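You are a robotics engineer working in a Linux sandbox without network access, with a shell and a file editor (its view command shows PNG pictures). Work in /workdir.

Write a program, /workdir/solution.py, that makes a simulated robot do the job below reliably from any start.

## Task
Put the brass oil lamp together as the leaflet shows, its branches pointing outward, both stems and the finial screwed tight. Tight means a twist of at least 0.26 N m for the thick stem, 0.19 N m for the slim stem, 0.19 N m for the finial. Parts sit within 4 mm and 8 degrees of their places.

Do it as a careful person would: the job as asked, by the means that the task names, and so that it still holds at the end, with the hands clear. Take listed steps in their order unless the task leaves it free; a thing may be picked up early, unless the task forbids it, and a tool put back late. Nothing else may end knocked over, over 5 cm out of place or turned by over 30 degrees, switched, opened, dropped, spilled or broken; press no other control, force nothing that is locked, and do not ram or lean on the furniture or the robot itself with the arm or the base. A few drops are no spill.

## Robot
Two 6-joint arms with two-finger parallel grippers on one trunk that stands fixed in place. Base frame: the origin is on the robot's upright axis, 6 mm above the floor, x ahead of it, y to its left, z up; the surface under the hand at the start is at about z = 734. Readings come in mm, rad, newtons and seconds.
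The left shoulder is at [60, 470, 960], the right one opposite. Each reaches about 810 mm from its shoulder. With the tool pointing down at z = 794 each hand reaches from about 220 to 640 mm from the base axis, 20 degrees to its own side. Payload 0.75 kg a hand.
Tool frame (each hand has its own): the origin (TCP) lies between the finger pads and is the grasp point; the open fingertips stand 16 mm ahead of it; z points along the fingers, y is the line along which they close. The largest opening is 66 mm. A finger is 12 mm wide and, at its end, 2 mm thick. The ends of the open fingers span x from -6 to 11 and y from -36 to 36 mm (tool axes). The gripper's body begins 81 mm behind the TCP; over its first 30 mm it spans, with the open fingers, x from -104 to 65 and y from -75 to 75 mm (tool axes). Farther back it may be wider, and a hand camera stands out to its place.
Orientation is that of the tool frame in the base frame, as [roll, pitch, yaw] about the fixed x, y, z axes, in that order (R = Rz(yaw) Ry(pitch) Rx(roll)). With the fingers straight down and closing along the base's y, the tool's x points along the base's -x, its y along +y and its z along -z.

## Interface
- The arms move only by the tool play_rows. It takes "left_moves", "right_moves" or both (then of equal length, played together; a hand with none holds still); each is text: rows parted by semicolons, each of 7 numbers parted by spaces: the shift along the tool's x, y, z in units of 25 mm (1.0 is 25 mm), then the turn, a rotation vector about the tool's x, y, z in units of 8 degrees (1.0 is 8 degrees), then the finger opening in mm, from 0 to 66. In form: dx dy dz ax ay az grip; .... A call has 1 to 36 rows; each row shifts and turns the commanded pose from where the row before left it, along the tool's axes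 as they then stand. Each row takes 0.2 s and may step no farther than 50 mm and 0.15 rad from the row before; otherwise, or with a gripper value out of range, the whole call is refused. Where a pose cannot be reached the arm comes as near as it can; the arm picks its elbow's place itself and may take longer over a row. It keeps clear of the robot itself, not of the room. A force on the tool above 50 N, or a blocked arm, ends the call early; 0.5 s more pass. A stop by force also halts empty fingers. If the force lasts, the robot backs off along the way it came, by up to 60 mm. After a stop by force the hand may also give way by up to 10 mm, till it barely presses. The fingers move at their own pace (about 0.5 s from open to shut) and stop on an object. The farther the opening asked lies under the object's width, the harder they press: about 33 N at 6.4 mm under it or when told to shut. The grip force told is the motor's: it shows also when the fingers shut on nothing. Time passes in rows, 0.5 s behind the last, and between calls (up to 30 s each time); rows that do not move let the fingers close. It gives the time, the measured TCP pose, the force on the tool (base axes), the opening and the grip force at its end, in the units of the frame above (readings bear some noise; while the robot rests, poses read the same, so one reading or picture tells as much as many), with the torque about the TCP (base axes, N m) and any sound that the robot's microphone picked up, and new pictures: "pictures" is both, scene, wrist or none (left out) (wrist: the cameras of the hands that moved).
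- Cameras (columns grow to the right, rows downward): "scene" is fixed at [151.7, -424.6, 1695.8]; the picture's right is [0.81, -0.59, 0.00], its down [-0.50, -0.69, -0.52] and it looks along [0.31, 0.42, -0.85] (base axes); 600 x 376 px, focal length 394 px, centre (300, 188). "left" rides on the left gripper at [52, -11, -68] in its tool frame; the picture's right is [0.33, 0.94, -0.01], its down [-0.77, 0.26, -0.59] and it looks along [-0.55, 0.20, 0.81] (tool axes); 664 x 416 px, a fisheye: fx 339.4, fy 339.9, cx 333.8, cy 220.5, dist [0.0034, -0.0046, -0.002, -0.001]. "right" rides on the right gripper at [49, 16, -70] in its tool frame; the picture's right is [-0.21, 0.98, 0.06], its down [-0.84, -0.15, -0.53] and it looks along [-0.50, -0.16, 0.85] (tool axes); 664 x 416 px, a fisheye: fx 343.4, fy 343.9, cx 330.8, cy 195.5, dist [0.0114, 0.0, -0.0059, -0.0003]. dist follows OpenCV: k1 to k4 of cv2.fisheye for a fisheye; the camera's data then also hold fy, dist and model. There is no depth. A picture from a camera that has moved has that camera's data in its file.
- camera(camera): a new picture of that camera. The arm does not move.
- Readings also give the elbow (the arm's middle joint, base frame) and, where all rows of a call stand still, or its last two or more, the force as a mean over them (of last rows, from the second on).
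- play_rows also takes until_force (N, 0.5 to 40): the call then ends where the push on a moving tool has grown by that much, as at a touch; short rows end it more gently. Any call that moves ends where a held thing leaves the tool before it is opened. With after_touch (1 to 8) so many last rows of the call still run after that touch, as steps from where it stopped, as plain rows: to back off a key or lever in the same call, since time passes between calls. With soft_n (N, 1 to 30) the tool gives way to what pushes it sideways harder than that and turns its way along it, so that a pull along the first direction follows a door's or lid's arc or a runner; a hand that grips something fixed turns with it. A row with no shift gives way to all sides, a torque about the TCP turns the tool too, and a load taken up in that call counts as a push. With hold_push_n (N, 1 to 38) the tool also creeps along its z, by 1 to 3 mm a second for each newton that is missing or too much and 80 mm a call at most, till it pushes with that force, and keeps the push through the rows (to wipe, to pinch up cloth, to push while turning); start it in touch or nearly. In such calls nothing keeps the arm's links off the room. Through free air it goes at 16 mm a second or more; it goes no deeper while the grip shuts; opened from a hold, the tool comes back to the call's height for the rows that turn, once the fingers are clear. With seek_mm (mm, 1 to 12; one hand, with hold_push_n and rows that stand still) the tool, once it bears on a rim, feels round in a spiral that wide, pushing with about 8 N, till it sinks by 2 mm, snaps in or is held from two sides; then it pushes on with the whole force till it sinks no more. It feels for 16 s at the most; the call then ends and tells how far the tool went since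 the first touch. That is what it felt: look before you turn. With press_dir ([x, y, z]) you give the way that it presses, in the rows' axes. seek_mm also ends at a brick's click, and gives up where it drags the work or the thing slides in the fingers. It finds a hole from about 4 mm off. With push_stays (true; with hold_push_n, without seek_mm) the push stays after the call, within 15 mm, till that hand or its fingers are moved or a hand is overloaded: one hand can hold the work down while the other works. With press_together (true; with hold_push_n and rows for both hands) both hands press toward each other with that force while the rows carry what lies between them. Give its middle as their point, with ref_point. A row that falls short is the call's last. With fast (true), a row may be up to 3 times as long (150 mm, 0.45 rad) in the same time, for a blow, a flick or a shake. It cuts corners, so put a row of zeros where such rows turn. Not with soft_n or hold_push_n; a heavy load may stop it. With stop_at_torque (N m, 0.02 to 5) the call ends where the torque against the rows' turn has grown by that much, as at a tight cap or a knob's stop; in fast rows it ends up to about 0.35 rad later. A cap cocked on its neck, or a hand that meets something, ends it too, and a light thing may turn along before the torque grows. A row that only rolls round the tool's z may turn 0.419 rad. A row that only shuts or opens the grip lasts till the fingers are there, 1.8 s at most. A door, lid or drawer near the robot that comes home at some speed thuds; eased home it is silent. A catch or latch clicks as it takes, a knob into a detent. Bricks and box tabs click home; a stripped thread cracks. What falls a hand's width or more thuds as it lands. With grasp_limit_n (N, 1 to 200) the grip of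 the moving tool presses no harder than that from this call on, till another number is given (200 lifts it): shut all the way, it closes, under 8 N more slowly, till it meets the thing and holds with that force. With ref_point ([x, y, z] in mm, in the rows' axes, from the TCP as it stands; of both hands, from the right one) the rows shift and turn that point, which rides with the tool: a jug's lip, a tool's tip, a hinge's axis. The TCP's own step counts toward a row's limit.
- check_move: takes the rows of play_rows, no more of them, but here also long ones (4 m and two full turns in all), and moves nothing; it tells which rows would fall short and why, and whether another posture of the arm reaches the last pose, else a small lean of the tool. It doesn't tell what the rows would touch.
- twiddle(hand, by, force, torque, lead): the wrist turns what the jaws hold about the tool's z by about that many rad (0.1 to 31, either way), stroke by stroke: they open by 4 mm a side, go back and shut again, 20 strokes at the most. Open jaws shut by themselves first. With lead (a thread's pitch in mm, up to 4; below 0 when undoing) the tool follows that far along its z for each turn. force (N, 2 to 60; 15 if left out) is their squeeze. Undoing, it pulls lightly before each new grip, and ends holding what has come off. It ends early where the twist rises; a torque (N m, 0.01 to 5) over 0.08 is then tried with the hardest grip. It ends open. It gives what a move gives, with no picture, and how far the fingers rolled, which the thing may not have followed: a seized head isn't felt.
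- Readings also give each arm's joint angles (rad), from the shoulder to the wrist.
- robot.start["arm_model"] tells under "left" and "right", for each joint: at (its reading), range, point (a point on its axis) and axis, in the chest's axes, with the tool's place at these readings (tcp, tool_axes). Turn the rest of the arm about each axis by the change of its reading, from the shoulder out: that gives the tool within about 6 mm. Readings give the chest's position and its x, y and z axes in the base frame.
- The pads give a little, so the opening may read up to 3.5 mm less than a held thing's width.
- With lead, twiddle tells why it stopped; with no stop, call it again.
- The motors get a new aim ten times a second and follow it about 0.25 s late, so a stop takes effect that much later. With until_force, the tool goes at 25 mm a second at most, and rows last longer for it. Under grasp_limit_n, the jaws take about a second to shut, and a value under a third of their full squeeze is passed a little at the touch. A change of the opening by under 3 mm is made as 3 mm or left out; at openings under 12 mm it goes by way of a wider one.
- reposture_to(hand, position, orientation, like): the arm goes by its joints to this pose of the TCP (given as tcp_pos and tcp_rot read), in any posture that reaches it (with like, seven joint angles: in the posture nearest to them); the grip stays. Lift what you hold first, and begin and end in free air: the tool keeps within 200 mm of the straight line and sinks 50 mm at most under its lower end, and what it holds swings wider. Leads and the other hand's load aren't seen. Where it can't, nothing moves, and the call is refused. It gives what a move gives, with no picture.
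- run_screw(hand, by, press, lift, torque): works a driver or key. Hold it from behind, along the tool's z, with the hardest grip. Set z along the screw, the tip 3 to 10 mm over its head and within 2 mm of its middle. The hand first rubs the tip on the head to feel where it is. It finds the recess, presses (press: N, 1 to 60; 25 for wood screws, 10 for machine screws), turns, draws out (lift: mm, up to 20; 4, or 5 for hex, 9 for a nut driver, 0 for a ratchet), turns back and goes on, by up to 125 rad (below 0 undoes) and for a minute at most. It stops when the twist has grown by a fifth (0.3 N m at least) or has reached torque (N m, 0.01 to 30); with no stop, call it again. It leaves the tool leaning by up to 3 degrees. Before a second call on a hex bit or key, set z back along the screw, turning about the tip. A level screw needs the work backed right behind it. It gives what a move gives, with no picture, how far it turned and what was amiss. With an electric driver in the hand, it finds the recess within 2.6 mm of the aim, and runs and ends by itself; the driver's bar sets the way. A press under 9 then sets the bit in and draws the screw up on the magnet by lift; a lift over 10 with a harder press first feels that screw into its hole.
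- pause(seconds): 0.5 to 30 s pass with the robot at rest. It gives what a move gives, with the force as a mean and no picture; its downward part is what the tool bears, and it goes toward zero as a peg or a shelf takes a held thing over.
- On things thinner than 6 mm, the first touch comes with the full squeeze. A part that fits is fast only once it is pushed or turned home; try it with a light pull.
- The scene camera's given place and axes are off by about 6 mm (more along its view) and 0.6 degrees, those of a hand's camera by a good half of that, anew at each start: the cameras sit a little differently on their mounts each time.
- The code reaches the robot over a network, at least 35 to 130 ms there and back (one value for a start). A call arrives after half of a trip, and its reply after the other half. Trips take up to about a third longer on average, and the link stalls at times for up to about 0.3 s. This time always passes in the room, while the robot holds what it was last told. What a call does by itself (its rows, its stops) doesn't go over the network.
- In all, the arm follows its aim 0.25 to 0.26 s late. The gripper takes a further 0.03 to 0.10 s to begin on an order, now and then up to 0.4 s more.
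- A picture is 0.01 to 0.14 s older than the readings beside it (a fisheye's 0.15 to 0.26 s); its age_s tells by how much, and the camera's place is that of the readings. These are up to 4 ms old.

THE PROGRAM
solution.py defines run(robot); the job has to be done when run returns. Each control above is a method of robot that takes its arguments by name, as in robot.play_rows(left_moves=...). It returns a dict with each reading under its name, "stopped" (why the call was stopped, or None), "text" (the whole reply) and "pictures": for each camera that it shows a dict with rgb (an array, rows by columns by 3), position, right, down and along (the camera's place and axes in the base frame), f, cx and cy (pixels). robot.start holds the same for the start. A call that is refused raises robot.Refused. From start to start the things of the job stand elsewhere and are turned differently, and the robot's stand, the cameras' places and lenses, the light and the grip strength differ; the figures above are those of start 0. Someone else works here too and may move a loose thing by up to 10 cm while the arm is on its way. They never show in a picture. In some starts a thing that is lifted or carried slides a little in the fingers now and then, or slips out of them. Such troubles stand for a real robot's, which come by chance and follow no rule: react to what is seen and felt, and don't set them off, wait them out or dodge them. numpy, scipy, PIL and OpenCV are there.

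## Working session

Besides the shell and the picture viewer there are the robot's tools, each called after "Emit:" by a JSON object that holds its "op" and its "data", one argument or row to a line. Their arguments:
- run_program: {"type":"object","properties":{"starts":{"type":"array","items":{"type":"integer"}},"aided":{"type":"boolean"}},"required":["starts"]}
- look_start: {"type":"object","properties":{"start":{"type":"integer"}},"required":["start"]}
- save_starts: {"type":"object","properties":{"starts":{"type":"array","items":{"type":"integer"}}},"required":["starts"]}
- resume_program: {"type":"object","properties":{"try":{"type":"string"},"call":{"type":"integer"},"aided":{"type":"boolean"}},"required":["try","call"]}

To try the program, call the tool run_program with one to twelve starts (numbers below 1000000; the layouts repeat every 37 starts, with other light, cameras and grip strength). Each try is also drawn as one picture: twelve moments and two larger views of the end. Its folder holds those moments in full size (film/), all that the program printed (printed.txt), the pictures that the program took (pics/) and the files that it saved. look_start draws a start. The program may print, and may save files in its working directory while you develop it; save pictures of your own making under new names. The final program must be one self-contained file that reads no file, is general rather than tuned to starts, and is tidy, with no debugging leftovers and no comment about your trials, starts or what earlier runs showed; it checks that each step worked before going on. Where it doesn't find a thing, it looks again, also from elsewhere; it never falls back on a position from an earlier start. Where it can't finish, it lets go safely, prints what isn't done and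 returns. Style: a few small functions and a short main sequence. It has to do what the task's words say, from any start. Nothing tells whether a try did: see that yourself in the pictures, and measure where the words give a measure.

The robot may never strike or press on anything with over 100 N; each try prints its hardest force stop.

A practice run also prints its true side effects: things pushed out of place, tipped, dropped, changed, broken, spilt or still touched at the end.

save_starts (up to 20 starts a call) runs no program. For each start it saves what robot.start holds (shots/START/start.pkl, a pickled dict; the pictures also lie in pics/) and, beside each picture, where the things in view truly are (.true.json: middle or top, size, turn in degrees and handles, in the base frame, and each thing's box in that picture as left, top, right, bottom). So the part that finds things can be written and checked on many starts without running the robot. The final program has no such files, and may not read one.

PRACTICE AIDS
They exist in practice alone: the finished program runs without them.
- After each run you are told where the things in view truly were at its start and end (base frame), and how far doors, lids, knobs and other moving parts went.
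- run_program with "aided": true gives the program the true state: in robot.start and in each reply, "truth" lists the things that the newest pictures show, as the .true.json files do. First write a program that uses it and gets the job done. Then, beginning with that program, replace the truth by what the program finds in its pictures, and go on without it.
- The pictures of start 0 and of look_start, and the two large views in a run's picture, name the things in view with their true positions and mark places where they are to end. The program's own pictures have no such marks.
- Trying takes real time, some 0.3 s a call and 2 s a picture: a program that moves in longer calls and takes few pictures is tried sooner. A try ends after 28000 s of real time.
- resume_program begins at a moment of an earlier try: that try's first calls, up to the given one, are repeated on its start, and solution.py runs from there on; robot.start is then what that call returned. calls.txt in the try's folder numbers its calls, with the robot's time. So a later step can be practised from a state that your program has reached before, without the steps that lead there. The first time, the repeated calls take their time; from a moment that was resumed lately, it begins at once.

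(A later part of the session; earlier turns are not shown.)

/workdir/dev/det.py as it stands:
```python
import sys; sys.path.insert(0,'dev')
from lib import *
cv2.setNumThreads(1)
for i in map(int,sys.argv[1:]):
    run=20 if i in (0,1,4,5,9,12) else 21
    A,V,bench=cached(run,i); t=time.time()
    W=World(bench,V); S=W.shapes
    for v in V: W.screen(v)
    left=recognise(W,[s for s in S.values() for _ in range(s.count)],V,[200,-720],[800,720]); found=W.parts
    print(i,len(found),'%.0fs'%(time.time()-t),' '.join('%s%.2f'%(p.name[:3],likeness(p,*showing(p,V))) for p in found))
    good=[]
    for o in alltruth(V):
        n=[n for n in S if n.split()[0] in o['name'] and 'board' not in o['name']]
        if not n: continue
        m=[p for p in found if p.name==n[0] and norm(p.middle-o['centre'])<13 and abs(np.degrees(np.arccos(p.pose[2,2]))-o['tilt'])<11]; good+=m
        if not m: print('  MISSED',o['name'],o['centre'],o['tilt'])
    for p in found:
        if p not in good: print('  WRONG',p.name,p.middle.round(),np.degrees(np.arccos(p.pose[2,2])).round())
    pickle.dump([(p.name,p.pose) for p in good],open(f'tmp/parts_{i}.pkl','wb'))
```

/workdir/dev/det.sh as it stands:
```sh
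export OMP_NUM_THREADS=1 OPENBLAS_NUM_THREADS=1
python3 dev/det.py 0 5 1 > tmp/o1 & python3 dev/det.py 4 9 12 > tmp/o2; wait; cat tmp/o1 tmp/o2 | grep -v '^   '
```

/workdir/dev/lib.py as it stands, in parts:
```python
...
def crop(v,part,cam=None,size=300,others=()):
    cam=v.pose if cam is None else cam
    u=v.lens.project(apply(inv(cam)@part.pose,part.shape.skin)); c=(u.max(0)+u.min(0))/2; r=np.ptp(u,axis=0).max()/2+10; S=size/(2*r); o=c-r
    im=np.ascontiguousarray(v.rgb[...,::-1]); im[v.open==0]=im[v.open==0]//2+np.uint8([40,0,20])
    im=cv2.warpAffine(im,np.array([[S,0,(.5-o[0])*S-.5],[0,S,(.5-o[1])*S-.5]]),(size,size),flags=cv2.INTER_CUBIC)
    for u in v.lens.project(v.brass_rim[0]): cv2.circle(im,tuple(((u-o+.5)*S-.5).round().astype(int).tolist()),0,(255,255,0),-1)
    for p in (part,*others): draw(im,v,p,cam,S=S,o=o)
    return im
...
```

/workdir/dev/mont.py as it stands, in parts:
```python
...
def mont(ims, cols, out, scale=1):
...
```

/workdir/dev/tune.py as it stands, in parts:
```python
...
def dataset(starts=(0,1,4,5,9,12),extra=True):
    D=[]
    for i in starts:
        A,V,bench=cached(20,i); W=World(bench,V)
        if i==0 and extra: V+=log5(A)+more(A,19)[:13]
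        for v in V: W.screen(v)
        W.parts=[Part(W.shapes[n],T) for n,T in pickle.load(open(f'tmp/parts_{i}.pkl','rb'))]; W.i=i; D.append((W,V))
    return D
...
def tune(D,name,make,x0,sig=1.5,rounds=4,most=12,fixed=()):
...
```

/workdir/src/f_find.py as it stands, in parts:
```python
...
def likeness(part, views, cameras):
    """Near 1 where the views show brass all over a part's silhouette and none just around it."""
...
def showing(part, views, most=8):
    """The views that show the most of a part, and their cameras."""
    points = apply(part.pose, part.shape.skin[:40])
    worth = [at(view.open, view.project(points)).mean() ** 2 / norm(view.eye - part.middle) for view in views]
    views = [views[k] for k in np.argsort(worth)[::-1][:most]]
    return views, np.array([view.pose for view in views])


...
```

Emit:
{"op": "run_program", "data": {
  "starts": [2,3,6,7,8,10,11,13,14,15,16,17],
  "aided": true
}}

```text
start 2: the program ran to its end; ended at 112 s after 60 calls; force stops 0; side effects: none; picture: runs/021_start2/film.png
truly, at the start (base frame, mm): lamp foot middle [521.0, -46.0, 769.0], turned 152.0 degrees; drip dish middle [549.0, 447.0, 759.0], turned 134.0 degrees; lamp hub middle [438.0, 269.0, 762.0], turned 48.0 degrees; spouted oil dish middle [548.0, 231.0, 760.0], turned -27.0 degrees; lamp branch middle [314.0, -329.0, 757.0], turned 39.0 degrees; oil cup middle [333.0, -256.0, 766.0], turned -174.0 degrees; lamp branch middle [342.0, -445.0, 752.0], turned 95.0 degrees; oil cup middle [416.0, -277.0, 766.0], turned -10.0 degrees; lamp branch middle [427.0, -447.0, 755.0], turned -65.0 degrees; oil cup middle [492.0, -242.0, 766.0], turned -47.0 degrees; lamp branch middle [580.0, -434.0, 752.0], turned -144.0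 degrees; oil cup middle [545.0, -354.0, 766.0], turned -121.0 degrees; thick stem middle [403.0, 424.0, 768.0], turned -67.0 degrees; slim stem middle [688.0, 220.0, 752.0], turned -26.0 degrees; finial middle [348.0, 255.0, 761.0], turned -172.0 degrees; branch board middle [445.0, -329.0, 759.0], turned -107.0 degrees
truly, at the end (base frame, mm): lamp foot middle [521.0, -46.0, 769.0], turned 152.0 degrees; drip dish middle [549.0, 447.0, 759.0], turned 134.0 degrees; lamp hub middle [438.0, 269.0, 762.0], turned 48.0 degrees; spouted oil dish middle [548.0, 231.0, 760.0], turned -27.0 degrees; lamp branch middle [314.0, -329.0, 757.0], turned 39.0 degrees; oil cup middle [333.0, -256.0, 766.0], turned -174.0 degrees; lamp branch middle [342.0, -445.0, 752.0], turned 95.0 degrees; oil cup middle [416.0, -277.0, 766.0], turned -10.0 degrees; lamp branch middle [427.0, -447.0, 755.0], turned -65.0 degrees; oil cup middle [492.0, -242.0, 766.0], turned -47.0 degrees; lamp branch middle [580.0, -434.0, 752.0], turned -144.0 degrees; oil cup middle [545.0, -354.0, 766.0], turned -121.0 degrees; thick stem middle [403.0, 424.0, 768.0], turned -67.0 degrees; slim stem middle [688.0, 220.0, 752.0], turned -26.0 degrees; finial middle [348.0, 255.0, 761.0], turned -172.0 degrees; branch board middle [445.0, -329.0, 759.0], turned -107.0 degrees

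start 3: the program ran to its end; ended at 115 s after 60 calls; force stops 0; side effects: none; picture: runs/021_start3/film.png
truly, at the start (base frame, mm): lamp foot middle [446.0, 85.0, 776.0], turned 133.0 degrees; drip dish middle [633.0, 389.0, 766.0], turned -57.0 degrees; lamp hub middle [549.0, 444.0, 768.0], turned -61.0 degrees; spouted oil dish middle [564.0, 248.0, 766.0], turned -1.0 degrees; lamp branch middle [306.0, -385.0, 774.0], turned -45.0 degrees; oil cup middle [327.0, -214.0, 772.0], turned -76.0 degrees; lamp branch middle [430.0, -396.0, 761.0], turned 76.0 degrees; oil cup middle [513.0, -272.0, 772.0], turned 174.0 degrees; lamp branch middle [566.0, -399.0, 762.0], turned -142.0 degrees; oil cup middle [474.0, -438.0, 761.0], turned -14.0 degrees; lamp branch middle [368.0, -358.0, 763.0], turned -87.0 degrees; oil cup middle [480.0, -183.0, 772.0], turned -42.0 degrees; thick stem middle [373.0, 415.0, 775.0], turned -13.0 degrees; slim stem middle [366.0, 325.0, 769.0], turned -54.0 degrees; finial middle [460.0, 247.0, 767.0], turned -29.0 degrees; stem board middle [510.0, 354.0, 755.0], turned -99.0 degrees
truly, at the end (base frame, mm): lamp foot middle [446.0, 85.0, 776.0], turned 133.0 degrees; drip dish middle [633.0, 389.0, 766.0], turned -57.0 degrees; lamp hub middle [549.0, 444.0, 768.0], turned -61.0 degrees; spouted oil dish middle [564.0, 248.0, 766.0], turned -1.0 degrees; lamp branch middle [306.0, -385.0, 774.0], turned -45.0 degrees; oil cup middle [327.0, -214.0, 772.0], turned -76.0 degrees; lamp branch middle [430.0, -396.0, 761.0], turned 76.0 degrees; oil cup middle [513.0, -272.0, 772.0], turned 174.0 degrees; lamp branch middle [566.0, -399.0, 762.0], turned -142.0 degrees; oil cup middle [474.0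, -438.0, 761.0], turned -14.0 degrees; lamp branch middle [368.0, -358.0, 763.0], turned -87.0 degrees; oil cup middle [480.0, -183.0, 772.0], turned -42.0 degrees; thick stem middle [373.0, 415.0, 775.0], turned -13.0 degrees; slim stem middle [366.0, 325.0, 769.0], turned -54.0 degrees; finial middle [460.0, 247.0, 767.0], turned -29.0 degrees; stem board middle [510.0, 354.0, 755.0], turned -99.0 degrees

start 6: the program ran to its end; ended at 114 s after 60 calls; force stops 0; side effects: none; picture: runs/021_start6/film.png
truly, at the start (base frame, mm): lamp foot middle [522.0, -104.0, 773.0], turned 140.0 degrees; drip dish middle [711.0, 338.0, 758.0], turned -92.0 degrees; lamp hub middle [717.0, 221.0, 754.0], turned 166.0 degrees; spouted oil dish middle [588.0, 211.0, 763.0], turned -112.0 degrees; lamp branch middle [463.0, -432.0, 780.0], turned 171.0 degrees; oil cup middle [384.0, -316.0, 769.0], turned 125.0 degrees; lamp branch middle [406.0, -477.0, 759.0], turned -5.0 degrees; oil cup middle [587.0, -411.0, 769.0], turned 2.0 degrees; lamp branch middle [671.0, -499.0, 754.0], turned -103.0 degrees; oil cup middle [504.0, -285.0, 769.0], turned 72.0 degrees; lamp branch middle [665.0, -415.0, 760.0], turned 131.0 degrees; oil cup middle [535.0, -377.0, 769.0], turned 154.0 degrees; thick stem middle [494.0, 383.0, 772.0], turned 119.0 degrees; slim stem middle [443.0, 265.0, 767.0], turned 85.0 degrees; finial middle [484.0, 200.0, 765.0], turned -170.0 degrees; stem board middle [529.0, 301.0, 753.0], turned -96.0 degrees
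truly, at the end (base frame, mm): lamp foot middle [522.0, -104.0, 773.0], turned 140.0 degrees; drip dish middle [711.0, 338.0, 758.0], turned -92.0 degrees; lamp hub middle [717.0, 221.0, 754.0], turned 166.0 degrees; spouted oil dish middle [588.0, 211.0, 763.0], turned -112.0 degrees; lamp branch middle [463.0, -432.0, 780.0], turned 171.0 degrees; oil cup middle [384.0, -316.0, 769.0], turned 125.0 degrees; lamp branch middle [406.0, -477.0, 759.0], turned -5.0 degrees; oil cup middle [587.0, -411.0, 769.0], turned 2.0 degrees; lamp branch middle [671.0, -499.0, 754.0], turned -103.0 degrees; oil cup middle [504.0, -285.0, 769.0], turned 72.0 degrees; lamp branch middle [665.0, -415.0, 760.0], turned 131.0 degrees; oil cup middle [535.0, -377.0, 769.0], turned 154.0 degrees; thick stem middle [494.0, 383.0, 772.0], turned 119.0 degrees; slim stem middle [443.0, 265.0, 767.0], turned 85.0 degrees; finial middle [484.0, 200.0, 765.0], turned -170.0 degrees; branch board middle [524.0, -345.0, 762.0], turned -95.0 degrees

start 7: the program ran to its end; ended at 113 s after 60 calls; force stops 0; side effects: none; picture: runs/021_start7/film.png
truly, at the start (base frame, mm): lamp foot middle [439.0, 56.0, 780.0], turned -134.0 degrees; drip dish middle [590.0, 407.0, 770.0], turned 44.0 degrees; lamp hub middle [451.0, 354.0, 772.0], turned -134.0 degrees; spouted oil dish middle [558.0, 267.0, 770.0], turned -55.0 degrees; lamp branch middle [365.0, -376.0, 763.0], turned -179.0 degrees; oil cup middle [318.0, -145.0, 776.0], turned 98.0 degrees; lamp branch middle [439.0, -267.0, 767.0], turned -138.0 degrees; oil cup middle [375.0, -159.0, 776.0], turned -25.0 degrees; lamp branch middle [476.0, -374.0, 771.0], turned -88.0 degrees; oil cup middle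 [468.0, -153.0, 776.0], turned -61.0 degrees; lamp branch middle [302.0, -292.0, 767.0], turned -141.0 degrees; oil cup middle [521.0, -193.0, 776.0], turned -143.0 degrees; thick stem middle [350.0, 450.0, 779.0], turned -122.0 degrees; slim stem middle [462.0, 460.0, 774.0], turned -140.0 degrees; finial middle [476.0, 246.0, 772.0], turned -7.0 degrees; stem board middle [460.0, 342.0, 759.0], turned -81.0 degrees
truly, at the end (base frame, mm): lamp foot middle [439.0, 56.0, 780.0], turned -134.0 degrees; drip dish middle [590.0, 407.0, 770.0], turned 44.0 degrees; lamp hub middle [451.0, 354.0, 772.0], turned -134.0 degrees; spouted oil dish middle [558.0, 267.0, 770.0], turned -55.0 degrees; lamp branch middle [365.0, -376.0, 763.0], turned -179.0 degrees; oil cup middle [318.0, -145.0, 776.0], turned 98.0 degrees; lamp branch middle [439.0, -267.0, 767.0], turned -138.0 degrees; oil cup middle [375.0, -159.0, 776.0], turned -25.0 degrees; lamp branch middle [476.0, -374.0, 771.0], turned -88.0 degrees; oil cup middle [468.0, -153.0, 776.0], turned -61.0 degrees; lamp branch middle [302.0, -292.0, 767.0], turned -141.0 degrees; oil cup middle [521.0, -193.0, 776.0], turned -143.0 degrees; thick stem middle [350.0, 450.0, 779.0], turned -122.0 degrees; slim stem middle [462.0, 460.0, 774.0], turned -140.0 degrees; finial middle [476.0, 246.0, 772.0], turned -7.0 degrees; stem board middle [460.0, 342.0, 759.0], turned -81.0 degrees

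start 8: the program ran to its end; ended at 110 s after 60 calls; force stops 0; side effects: none; picture: runs/021_start8/film.png
truly, at the start (base frame, mm): lamp foot middle [488.0, 43.0, 760.0], turned 25.0 degrees; drip dish middle [594.0, 411.0, 751.0], turned -89.0 degrees; lamp hub middle [497.0, 294.0, 753.0], turned 106.0 degrees; spouted oil dish middle [578.0, 267.0, 751.0], turned 34.0 degrees; lamp branch middle [438.0, -324.0, 748.0], turned -174.0 degrees; oil cup middle [423.0, -261.0, 756.0], turned -112.0 degrees; lamp branch middle [504.0, -378.0, 767.0], turned 55.0 degrees; oil cup middle [502.0, -242.0, 756.0], turned -49.0 degrees; lamp branch middle [592.0, -307.0, 748.0], turned -123.0 degrees; oil cup middle [570.0, -229.0, 756.0], turned -143.0 degrees; lamp branch middle [640.0, -343.0, 754.0], turned 118.0 degrees; oil cup middle [623.0, -241.0, 756.0], turned 156.0 degrees; thick stem middle [387.0, 382.0, 784.0], turned 96.0 degrees; slim stem middle [368.0, 327.0, 754.0], turned -85.0 degrees; finial middle [464.0, 248.0, 752.0], turned -152.0 degrees; stem board middle [489.0, 331.0, 741.0], turned -76.0 degrees
truly, at the end (base frame, mm): lamp foot middle [488.0, 43.0, 760.0], turned 25.0 degrees; drip dish middle [594.0, 411.0, 751.0], turned -89.0 degrees; lamp hub middle [497.0, 294.0, 753.0], turned 106.0 degrees; spouted oil dish middle [578.0, 267.0, 751.0], turned 34.0 degrees; lamp branch middle [438.0, -324.0, 748.0], turned -174.0 degrees; oil cup middle [423.0, -261.0, 756.0], turned -112.0 degrees; lamp branch middle [504.0, -378.0, 767.0], turned 55.0 degrees; oil cup middle [502.0, -242.0, 756.0], turned -49.0 degrees; lamp branch middle [592.0, -307.0, 748.0], turned -123.0 degrees; oil cup middle [570.0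, -229.0, 756.0], turned -143.0 degrees; lamp branch middle [640.0, -343.0, 754.0], turned 118.0 degrees; oil cup middle [623.0, -241.0, 756.0], turned 156.0 degrees; thick stem middle [387.0, 382.0, 784.0], turned 96.0 degrees; slim stem middle [368.0, 327.0, 754.0], turned -85.0 degrees; finial middle [464.0, 248.0, 752.0], turned -152.0 degrees; stem board middle [489.0, 331.0, 741.0], turned -76.0 degrees

start 10: the program ran to its end; ended at 114 s after 60 calls; force stops 0; side effects: none; picture: runs/021_start10/film.png
truly, at the start (base frame, mm): lamp foot middle [497.0, 76.0, 771.0], turned 170.0 degrees; drip dish middle [605.0, 468.0, 762.0], turned -15.0 degrees; lamp hub middle [476.0, 467.0, 764.0], turned 164.0 degrees; spouted oil dish middle [461.0, 372.0, 762.0], turned 154.0 degrees; lamp branch middle [363.0, -393.0, 766.0], turned 61.0 degrees; oil cup middle [607.0, -185.0, 768.0], turned -144.0 degrees; lamp branch middle [400.0, -328.0, 759.0], turned 125.0 degrees; oil cup middle [437.0, -242.0, 768.0], turned -132.0 degrees; lamp branch middle [572.0, -408.0, 758.0], turned -167.0 degrees; oil cup middle [541.0, -165.0, 768.0], turned 30.0 degrees; lamp branch middle [604.0, -311.0, 780.0], turned 104.0 degrees; oil cup middle [548.0, -240.0, 768.0], turned 80.0 degrees; thick stem middle [350.0, 314.0, 770.0], turned 120.0 degrees; slim stem middle [616.0, 296.0, 758.0], turned 80.0 degrees; finial middle [451.0, 268.0, 763.0], turned -107.0 degrees; branch board middle [491.0, -277.0, 761.0], turned -76.0 degrees
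truly, at the end (base frame, mm): lamp foot middle [497.0, 76.0, 771.0], turned 170.0 degrees; drip dish middle [605.0, 468.0, 762.0], turned -15.0 degrees; lamp hub middle [476.0, 467.0, 764.0], turned 164.0 degrees; spouted oil dish middle [461.0, 372.0, 762.0], turned 154.0 degrees; lamp branch middle [363.0, -393.0, 766.0], turned 61.0 degrees; oil cup middle [607.0, -185.0, 768.0], turned -144.0 degrees; lamp branch middle [400.0, -328.0, 759.0], turned 125.0 degrees; oil cup middle [437.0, -242.0, 768.0], turned -132.0 degrees; lamp branch middle [572.0, -408.0, 758.0], turned -167.0 degrees; oil cup middle [541.0, -165.0, 768.0], turned 30.0 degrees; lamp branch middle [604.0, -311.0, 780.0], turned 104.0 degrees; oil cup middle [548.0, -240.0, 768.0], turned 80.0 degrees; thick stem middle [350.0, 314.0, 770.0], turned 120.0 degrees; slim stem middle [616.0, 296.0, 758.0], turned 80.0 degrees; finial middle [451.0, 268.0, 763.0], turned -107.0 degrees; stem board middle [469.0, 374.0, 752.0], turned -99.0 degrees

start 11: the program ran to its end; ended at 117 s after 60 calls; force stops 0; side effects: none; picture: runs/021_start11/film.png
truly, at the start (base frame, mm): lamp foot middle [500.0, 12.0, 776.0], turned -88.0 degrees; drip dish middle [569.0, 369.0, 766.0], turned 71.0 degrees; lamp hub middle [459.0, 275.0, 769.0], turned -177.0 degrees; spouted oil dish middle [326.0, 391.0, 766.0], turned -66.0 degrees; lamp branch middle [585.0, -391.0, 771.0], turned 95.0 degrees; oil cup middle [567.0, -209.0, 772.0], turned -30.0 degrees; lamp branch middle [459.0, -253.0, 763.0], turned -2.0 degrees; oil cup middle [469.0, -189.0, 772.0], turned 23.0 degrees; lamp branch middle [658.0, -345.0, 762.0], turned 168.0 degrees; oil cup middle [528.0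, -409.0, 772.0], turned -170.0 degrees; lamp branch middle [661.0, -407.0, 771.0], turned 176.0 degrees; oil cup middle [566.0, -276.0, 772.0], turned -65.0 degrees; thick stem middle [446.0, 396.0, 775.0], turned -140.0 degrees; slim stem middle [350.0, 246.0, 770.0], turned -24.0 degrees; finial middle [476.0, 219.0, 768.0], turned 137.0 degrees; stem board middle [479.0, 318.0, 755.0], turned -89.0 degrees
truly, at the end (base frame, mm): lamp foot middle [500.0, 12.0, 776.0], turned -88.0 degrees; drip dish middle [569.0, 369.0, 766.0], turned 71.0 degrees; lamp hub middle [459.0, 275.0, 769.0], turned -177.0 degrees; spouted oil dish middle [326.0, 391.0, 766.0], turned -66.0 degrees; lamp branch middle [585.0, -391.0, 771.0], turned 95.0 degrees; oil cup middle [567.0, -209.0, 772.0], turned -30.0 degrees; lamp branch middle [459.0, -253.0, 763.0], turned -2.0 degrees; oil cup middle [469.0, -189.0, 772.0], turned 23.0 degrees; lamp branch middle [658.0, -345.0, 762.0], turned 168.0 degrees; oil cup middle [528.0, -409.0, 772.0], turned -170.0 degrees; lamp branch middle [661.0, -407.0, 771.0], turned 176.0 degrees; oil cup middle [566.0, -276.0, 772.0], turned -65.0 degrees; thick stem middle [446.0, 396.0, 775.0], turned -140.0 degrees; slim stem middle [350.0, 246.0, 770.0], turned -24.0 degrees; finial middle [476.0, 219.0, 768.0], turned 137.0 degrees; stem board middle [479.0, 318.0, 755.0], turned -89.0 degrees

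start 13: the program ran to its end; ended at 111 s after 60 calls; force stops 0; side effects: none; picture: runs/021_start13/film.png
truly, at the start (base frame, mm): lamp foot middle [563.0, 2.0, 761.0], turned 144.0 degrees; drip dish middle [641.0, 397.0, 752.0], turned 95.0 degrees; lamp hub middle [397.0, 371.0, 754.0], turned -175.0 degrees; spouted oil dish middle [636.0, 278.0, 752.0], turned 67.0 degrees; lamp branch middle [574.0, -512.0, 737.0], turned 176.0 degrees; oil cup middle [365.0, -260.0, 758.0], turned 152.0 degrees; lamp branch middle [432.0, -421.0, 760.0], turned 78.0 degrees; oil cup middle [518.0, -261.0, 758.0], turned -46.0 degrees; lamp branch middle [383.0, -351.0, 749.0], turned 144.0 degrees; oil cup middle [344.0, -395.0, 758.0], turned 129.0 degrees; lamp branch middle [499.0, -359.0, 749.0], turned 30.0 degrees; oil cup middle [621.0, -350.0, 758.0], turned 55.0 degrees; thick stem middle [478.0, 367.0, 760.0], turned -38.0 degrees; slim stem middle [517.0, 296.0, 755.0], turned -155.0 degrees; finial middle [548.0, 207.0, 753.0], turned -8.0 degrees; branch board middle [492.0, -345.0, 751.0], turned -97.0 degrees
truly, at the end (base frame, mm): lamp foot middle [563.0, 2.0, 761.0], turned 144.0 degrees; drip dish middle [641.0, 397.0, 752.0], turned 95.0 degrees; lamp hub middle [397.0, 371.0, 754.0], turned -175.0 degrees; spouted oil dish middle [636.0, 278.0, 752.0], turned 67.0 degrees; lamp branch middle [574.0, -512.0, 737.0], turned 176.0 degrees; oil cup middle [365.0, -260.0, 758.0], turned 152.0 degrees; lamp branch middle [432.0, -421.0, 760.0], turned 78.0 degrees; oil cup middle [518.0, -261.0, 758.0], turned -46.0 degrees; lamp branch middle [383.0, -351.0, 749.0], turned 144.0 degrees; oil cup middle [344.0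, -395.0, 758.0], turned 129.0 degrees; lamp branch middle [499.0, -359.0, 749.0], turned 30.0 degrees; oil cup middle [621.0, -350.0, 758.0], turned 55.0 degrees; thick stem middle [478.0, 367.0, 760.0], turned -38.0 degrees; slim stem middle [517.0, 296.0, 755.0], turned -155.0 degrees; finial middle [548.0, 207.0, 753.0], turned -8.0 degrees; branch board middle [492.0, -345.0, 751.0], turned -97.0 degrees

start 14: the program ran to its end; ended at 112 s after 60 calls; force stops 0; side effects: none; picture: runs/021_start14/film.png
truly, at the start (base frame, mm): lamp foot middle [625.0, 108.0, 769.0], turned 45.0 degrees; drip dish middle [643.0, 488.0, 759.0], turned 32.0 degrees; lamp hub middle [355.0, 436.0, 761.0], turned -138.0 degrees; spouted oil dish middle [581.0, 333.0, 759.0], turned -81.0 degrees; lamp branch middle [488.0, -332.0, 759.0], turned -141.0 degrees; oil cup middle [397.0, -116.0, 765.0], turned 54.0 degrees; lamp branch middle [479.0, -174.0, 756.0], turned 11.0 degrees; oil cup middle [403.0, -212.0, 765.0], turned 132.0 degrees; lamp branch middle [556.0, -252.0, 756.0], turned 12.0 degrees; oil cup middle [657.0, -328.0, 754.0], turned -32.0 degrees; lamp branch middle [658.0, -184.0, 756.0], turned -1.0 degrees; oil cup middle [526.0, -94.0, 765.0], turned 163.0 degrees; thick stem middle [489.0, 462.0, 768.0], turned -91.0 degrees; slim stem middle [340.0, 528.0, 750.0], turned 153.0 degrees; finial middle [389.0, 282.0, 751.0], turned 116.0 degrees; branch board middle [539.0, -179.0, 758.0], turned -85.0 degrees
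truly, at the end (base frame, mm): lamp foot middle [625.0, 108.0, 769.0], turned 45.0 degrees; drip dish middle [643.0, 488.0, 759.0], turned 32.0 degrees; lamp hub middle [355.0, 436.0, 761.0], turned -138.0 degrees; spouted oil dish middle [581.0, 333.0, 759.0], turned -81.0 degrees; lamp branch middle [488.0, -332.0, 759.0], turned -141.0 degrees; oil cup middle [397.0, -116.0, 765.0], turned 54.0 degrees; lamp branch middle [479.0, -174.0, 756.0], turned 11.0 degrees; oil cup middle [403.0, -212.0, 765.0], turned 132.0 degrees; lamp branch middle [556.0, -252.0, 756.0], turned 12.0 degrees; oil cup middle [657.0, -328.0, 754.0], turned -32.0 degrees; lamp branch middle [658.0, -184.0, 756.0], turned -1.0 degrees; oil cup middle [526.0, -94.0, 765.0], turned 163.0 degrees; thick stem middle [489.0, 462.0, 768.0], turned -91.0 degrees; slim stem middle [340.0, 528.0, 750.0], turned 153.0 degrees; finial middle [389.0, 282.0, 751.0], turned 116.0 degrees; stem board middle [508.0, 419.0, 748.0], turned -100.0 degrees

start 15: the program ran to its end; ended at 112 s after 60 calls; force stops 0; side effects: none; picture: runs/021_start15/film.png
truly, at the start (base frame, mm): lamp foot middle [449.0, 119.0, 770.0], turned 102.0 degrees; drip dish middle [519.0, 489.0, 760.0], turned -53.0 degrees; lamp hub middle [408.0, 497.0, 762.0], turned -109.0 degrees; spouted oil dish middle [506.0, 346.0, 760.0], turned 111.0 degrees; lamp branch middle [391.0, -266.0, 768.0], turned 5.0 degrees; oil cup middle [322.0, -164.0, 766.0], turned -72.0 degrees; lamp branch middle [400.0, -169.0, 757.0], turned 3.0 degrees; oil cup middle [403.0, -102.0, 766.0], turned 44.0 degrees; lamp branch middle [512.0, -320.0, 750.0], turned -167.0 degrees; oil cup middle [425.0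, -316.0, 766.0], turned -29.0 degrees; lamp branch middle [586.0, -283.0, 755.0], turned -63.0 degrees; oil cup middle [513.0, -126.0, 766.0], turned -60.0 degrees; thick stem middle [410.0, 407.0, 769.0], turned 130.0 degrees; slim stem middle [608.0, 453.0, 755.0], turned 133.0 degrees; finial middle [287.0, 316.0, 761.0], turned 178.0 degrees; branch board middle [475.0, -171.0, 759.0], turned -80.0 degrees
truly, at the end (base frame, mm): lamp foot middle [449.0, 119.0, 770.0], turned 102.0 degrees; drip dish middle [519.0, 489.0, 760.0], turned -53.0 degrees; lamp hub middle [408.0, 497.0, 762.0], turned -109.0 degrees; spouted oil dish middle [506.0, 346.0, 760.0], turned 111.0 degrees; lamp branch middle [391.0, -266.0, 768.0], turned 5.0 degrees; oil cup middle [322.0, -164.0, 766.0], turned -72.0 degrees; lamp branch middle [400.0, -169.0, 757.0], turned 3.0 degrees; oil cup middle [403.0, -102.0, 766.0], turned 44.0 degrees; lamp branch middle [512.0, -320.0, 750.0], turned -167.0 degrees; oil cup middle [425.0, -316.0, 766.0], turned -29.0 degrees; lamp branch middle [586.0, -283.0, 755.0], turned -63.0 degrees; oil cup middle [513.0, -126.0, 766.0], turned -60.0 degrees; thick stem middle [410.0, 407.0, 769.0], turned 130.0 degrees; slim stem middle [608.0, 453.0, 755.0], turned 133.0 degrees; finial middle [287.0, 316.0, 761.0], turned 178.0 degrees; stem board middle [431.0, 420.0, 749.0], turned -86.0 degrees

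start 16: the program ran to its end; ended at 112 s after 60 calls; force stops 0; side effects: none; picture: runs/021_start16/film.png
truly, at the start (base frame, mm): lamp foot middle [561.0, -2.0, 775.0], turned -47.0 degrees; drip dish middle [641.0, 360.0, 766.0], turned 86.0 degrees; lamp hub middle [478.0, 224.0, 768.0], turned 155.0 degrees; spouted oil dish middle [574.0, 181.0, 766.0], turned -109.0 degrees; lamp branch middle [416.0, -365.0, 761.0], turned 156.0 degrees; oil cup middle [514.0, -465.0, 771.0], turned -146.0 degrees; lamp branch middle [407.0, -500.0, 762.0], turned -36.0 degrees; oil cup middle [470.0, -280.0, 771.0], turned -11.0 degrees; lamp branch middle [382.0, -394.0, 766.0], turned 168.0 degrees; oil cup middle [589.0, -318.0, 771.0], turned 19.0 degrees; lamp branch middle [637.0, -398.0, 763.0], turned -36.0 degrees; oil cup middle [653.0, -326.0, 771.0], turned -135.0 degrees; thick stem middle [401.0, 395.0, 762.0], turned 51.0 degrees; slim stem middle [485.0, 367.0, 769.0], turned -147.0 degrees; finial middle [445.0, 158.0, 771.0], turned -91.0 degrees; branch board middle [539.0, -358.0, 765.0], turned -104.0 degrees
truly, at the end (base frame, mm): lamp foot middle [561.0, -2.0, 775.0], turned -47.0 degrees; drip dish middle [641.0, 360.0, 766.0], turned 86.0 degrees; lamp hub middle [478.0, 224.0, 768.0], turned 155.0 degrees; spouted oil dish middle [574.0, 181.0, 766.0], turned -109.0 degrees; lamp branch middle [416.0, -365.0, 761.0], turned 156.0 degrees; oil cup middle [514.0, -465.0, 771.0], turned -146.0 degrees; lamp branch middle [407.0, -500.0, 762.0], turned -36.0 degrees; oil cup middle [470.0, -280.0, 771.0], turned -11.0 degrees; lamp branch middle [382.0, -394.0, 766.0], turned 168.0 degrees; oil cup middle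 [589.0, -318.0, 771.0], turned 19.0 degrees; lamp branch middle [637.0, -398.0, 763.0], turned -36.0 degrees; oil cup middle [653.0, -326.0, 771.0], turned -135.0 degrees; thick stem middle [401.0, 395.0, 762.0], turned 51.0 degrees; slim stem middle [485.0, 367.0, 769.0], turned -147.0 degrees; finial middle [445.0, 158.0, 771.0], turned -91.0 degrees; branch board middle [539.0, -358.0, 765.0], turned -104.0 degrees

start 17: the program ran to its end; ended at 114 s after 60 calls; force stops 0; side effects: none; picture: runs/021_start17/film.png
truly, at the start (base frame, mm): lamp foot middle [562.0, -14.0, 770.0], turned -135.0 degrees; drip dish middle [606.0, 449.0, 761.0], turned -107.0 degrees; lamp hub middle [497.0, 391.0, 763.0], turned -161.0 degrees; spouted oil dish middle [574.0, 245.0, 761.0], turned -67.0 degrees; lamp branch middle [301.0, -348.0, 757.0], turned 34.0 degrees; oil cup middle [379.0, -422.0, 755.0], turned -124.0 degrees; lamp branch middle [316.0, -226.0, 769.0], turned -74.0 degrees; oil cup middle [442.0, -199.0, 767.0], turned -88.0 degrees; lamp branch middle [525.0, -411.0, 756.0], turned -31.0 degrees; oil cup middle [447.0, -430.0, 755.0], turned -56.0 degrees; lamp branch middle [592.0, -355.0, 755.0], turned 129.0 degrees; oil cup middle [416.0, -282.0, 767.0], turned -110.0 degrees; thick stem middle [508.0, 493.0, 769.0], turned 161.0 degrees; slim stem middle [433.0, 439.0, 765.0], turned 124.0 degrees; finial middle [403.0, 295.0, 765.0], turned -3.0 degrees; stem board middle [532.0, 343.0, 751.0], turned -105.0 degrees
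truly, at the end (base frame, mm): lamp foot middle [562.0, -14.0, 770.0], turned -135.0 degrees; drip dish middle [606.0, 449.0, 761.0], turned -107.0 degrees; lamp hub middle [497.0, 391.0, 763.0], turned -161.0 degrees; spouted oil dish middle [574.0, 245.0, 761.0], turned -67.0 degrees; lamp branch middle [301.0, -348.0, 757.0], turned 34.0 degrees; oil cup middle [379.0, -422.0, 755.0], turned -124.0 degrees; lamp branch middle [316.0, -226.0, 769.0], turned -74.0 degrees; oil cup middle [442.0, -199.0, 767.0], turned -88.0 degrees; lamp branch middle [525.0, -411.0, 756.0], turned -31.0 degrees; oil cup middle [447.0, -430.0, 755.0], turned -56.0 degrees; lamp branch middle [592.0, -355.0, 755.0], turned 129.0 degrees; oil cup middle [416.0, -282.0, 767.0], turned -110.0 degrees; thick stem middle [508.0, 493.0, 769.0], turned 161.0 degrees; slim stem middle [433.0, 439.0, 765.0], turned 124.0 degrees; finial middle [403.0, 295.0, 765.0], turned -3.0 degrees; stem board middle [532.0, 343.0, 751.0], turned -105.0 degrees
```

```bash
cd /workdir
cat > tmp/c.py <<'E'
import sys; sys.path.insert(0,'dev')
from tune import *
D=dataset((1,5,9)); cr=[]
for W,V in D:
    for p in W.parts:
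        vs,cs=showing(p,V); l=likeness(p,vs,cs)
        if l<.53:
            for v in vs:
                rgb=v.rgb; v.rgb=rgb.copy(); v.rgb[(v.marks==0)&(v.open>0),2]=90; cr.append(crop(v,p,size=200)); v.rgb=rgb
mont(cr,8,'tmp/m.png')
E
python3 tmp/c.py
```

```text
(no output)
```

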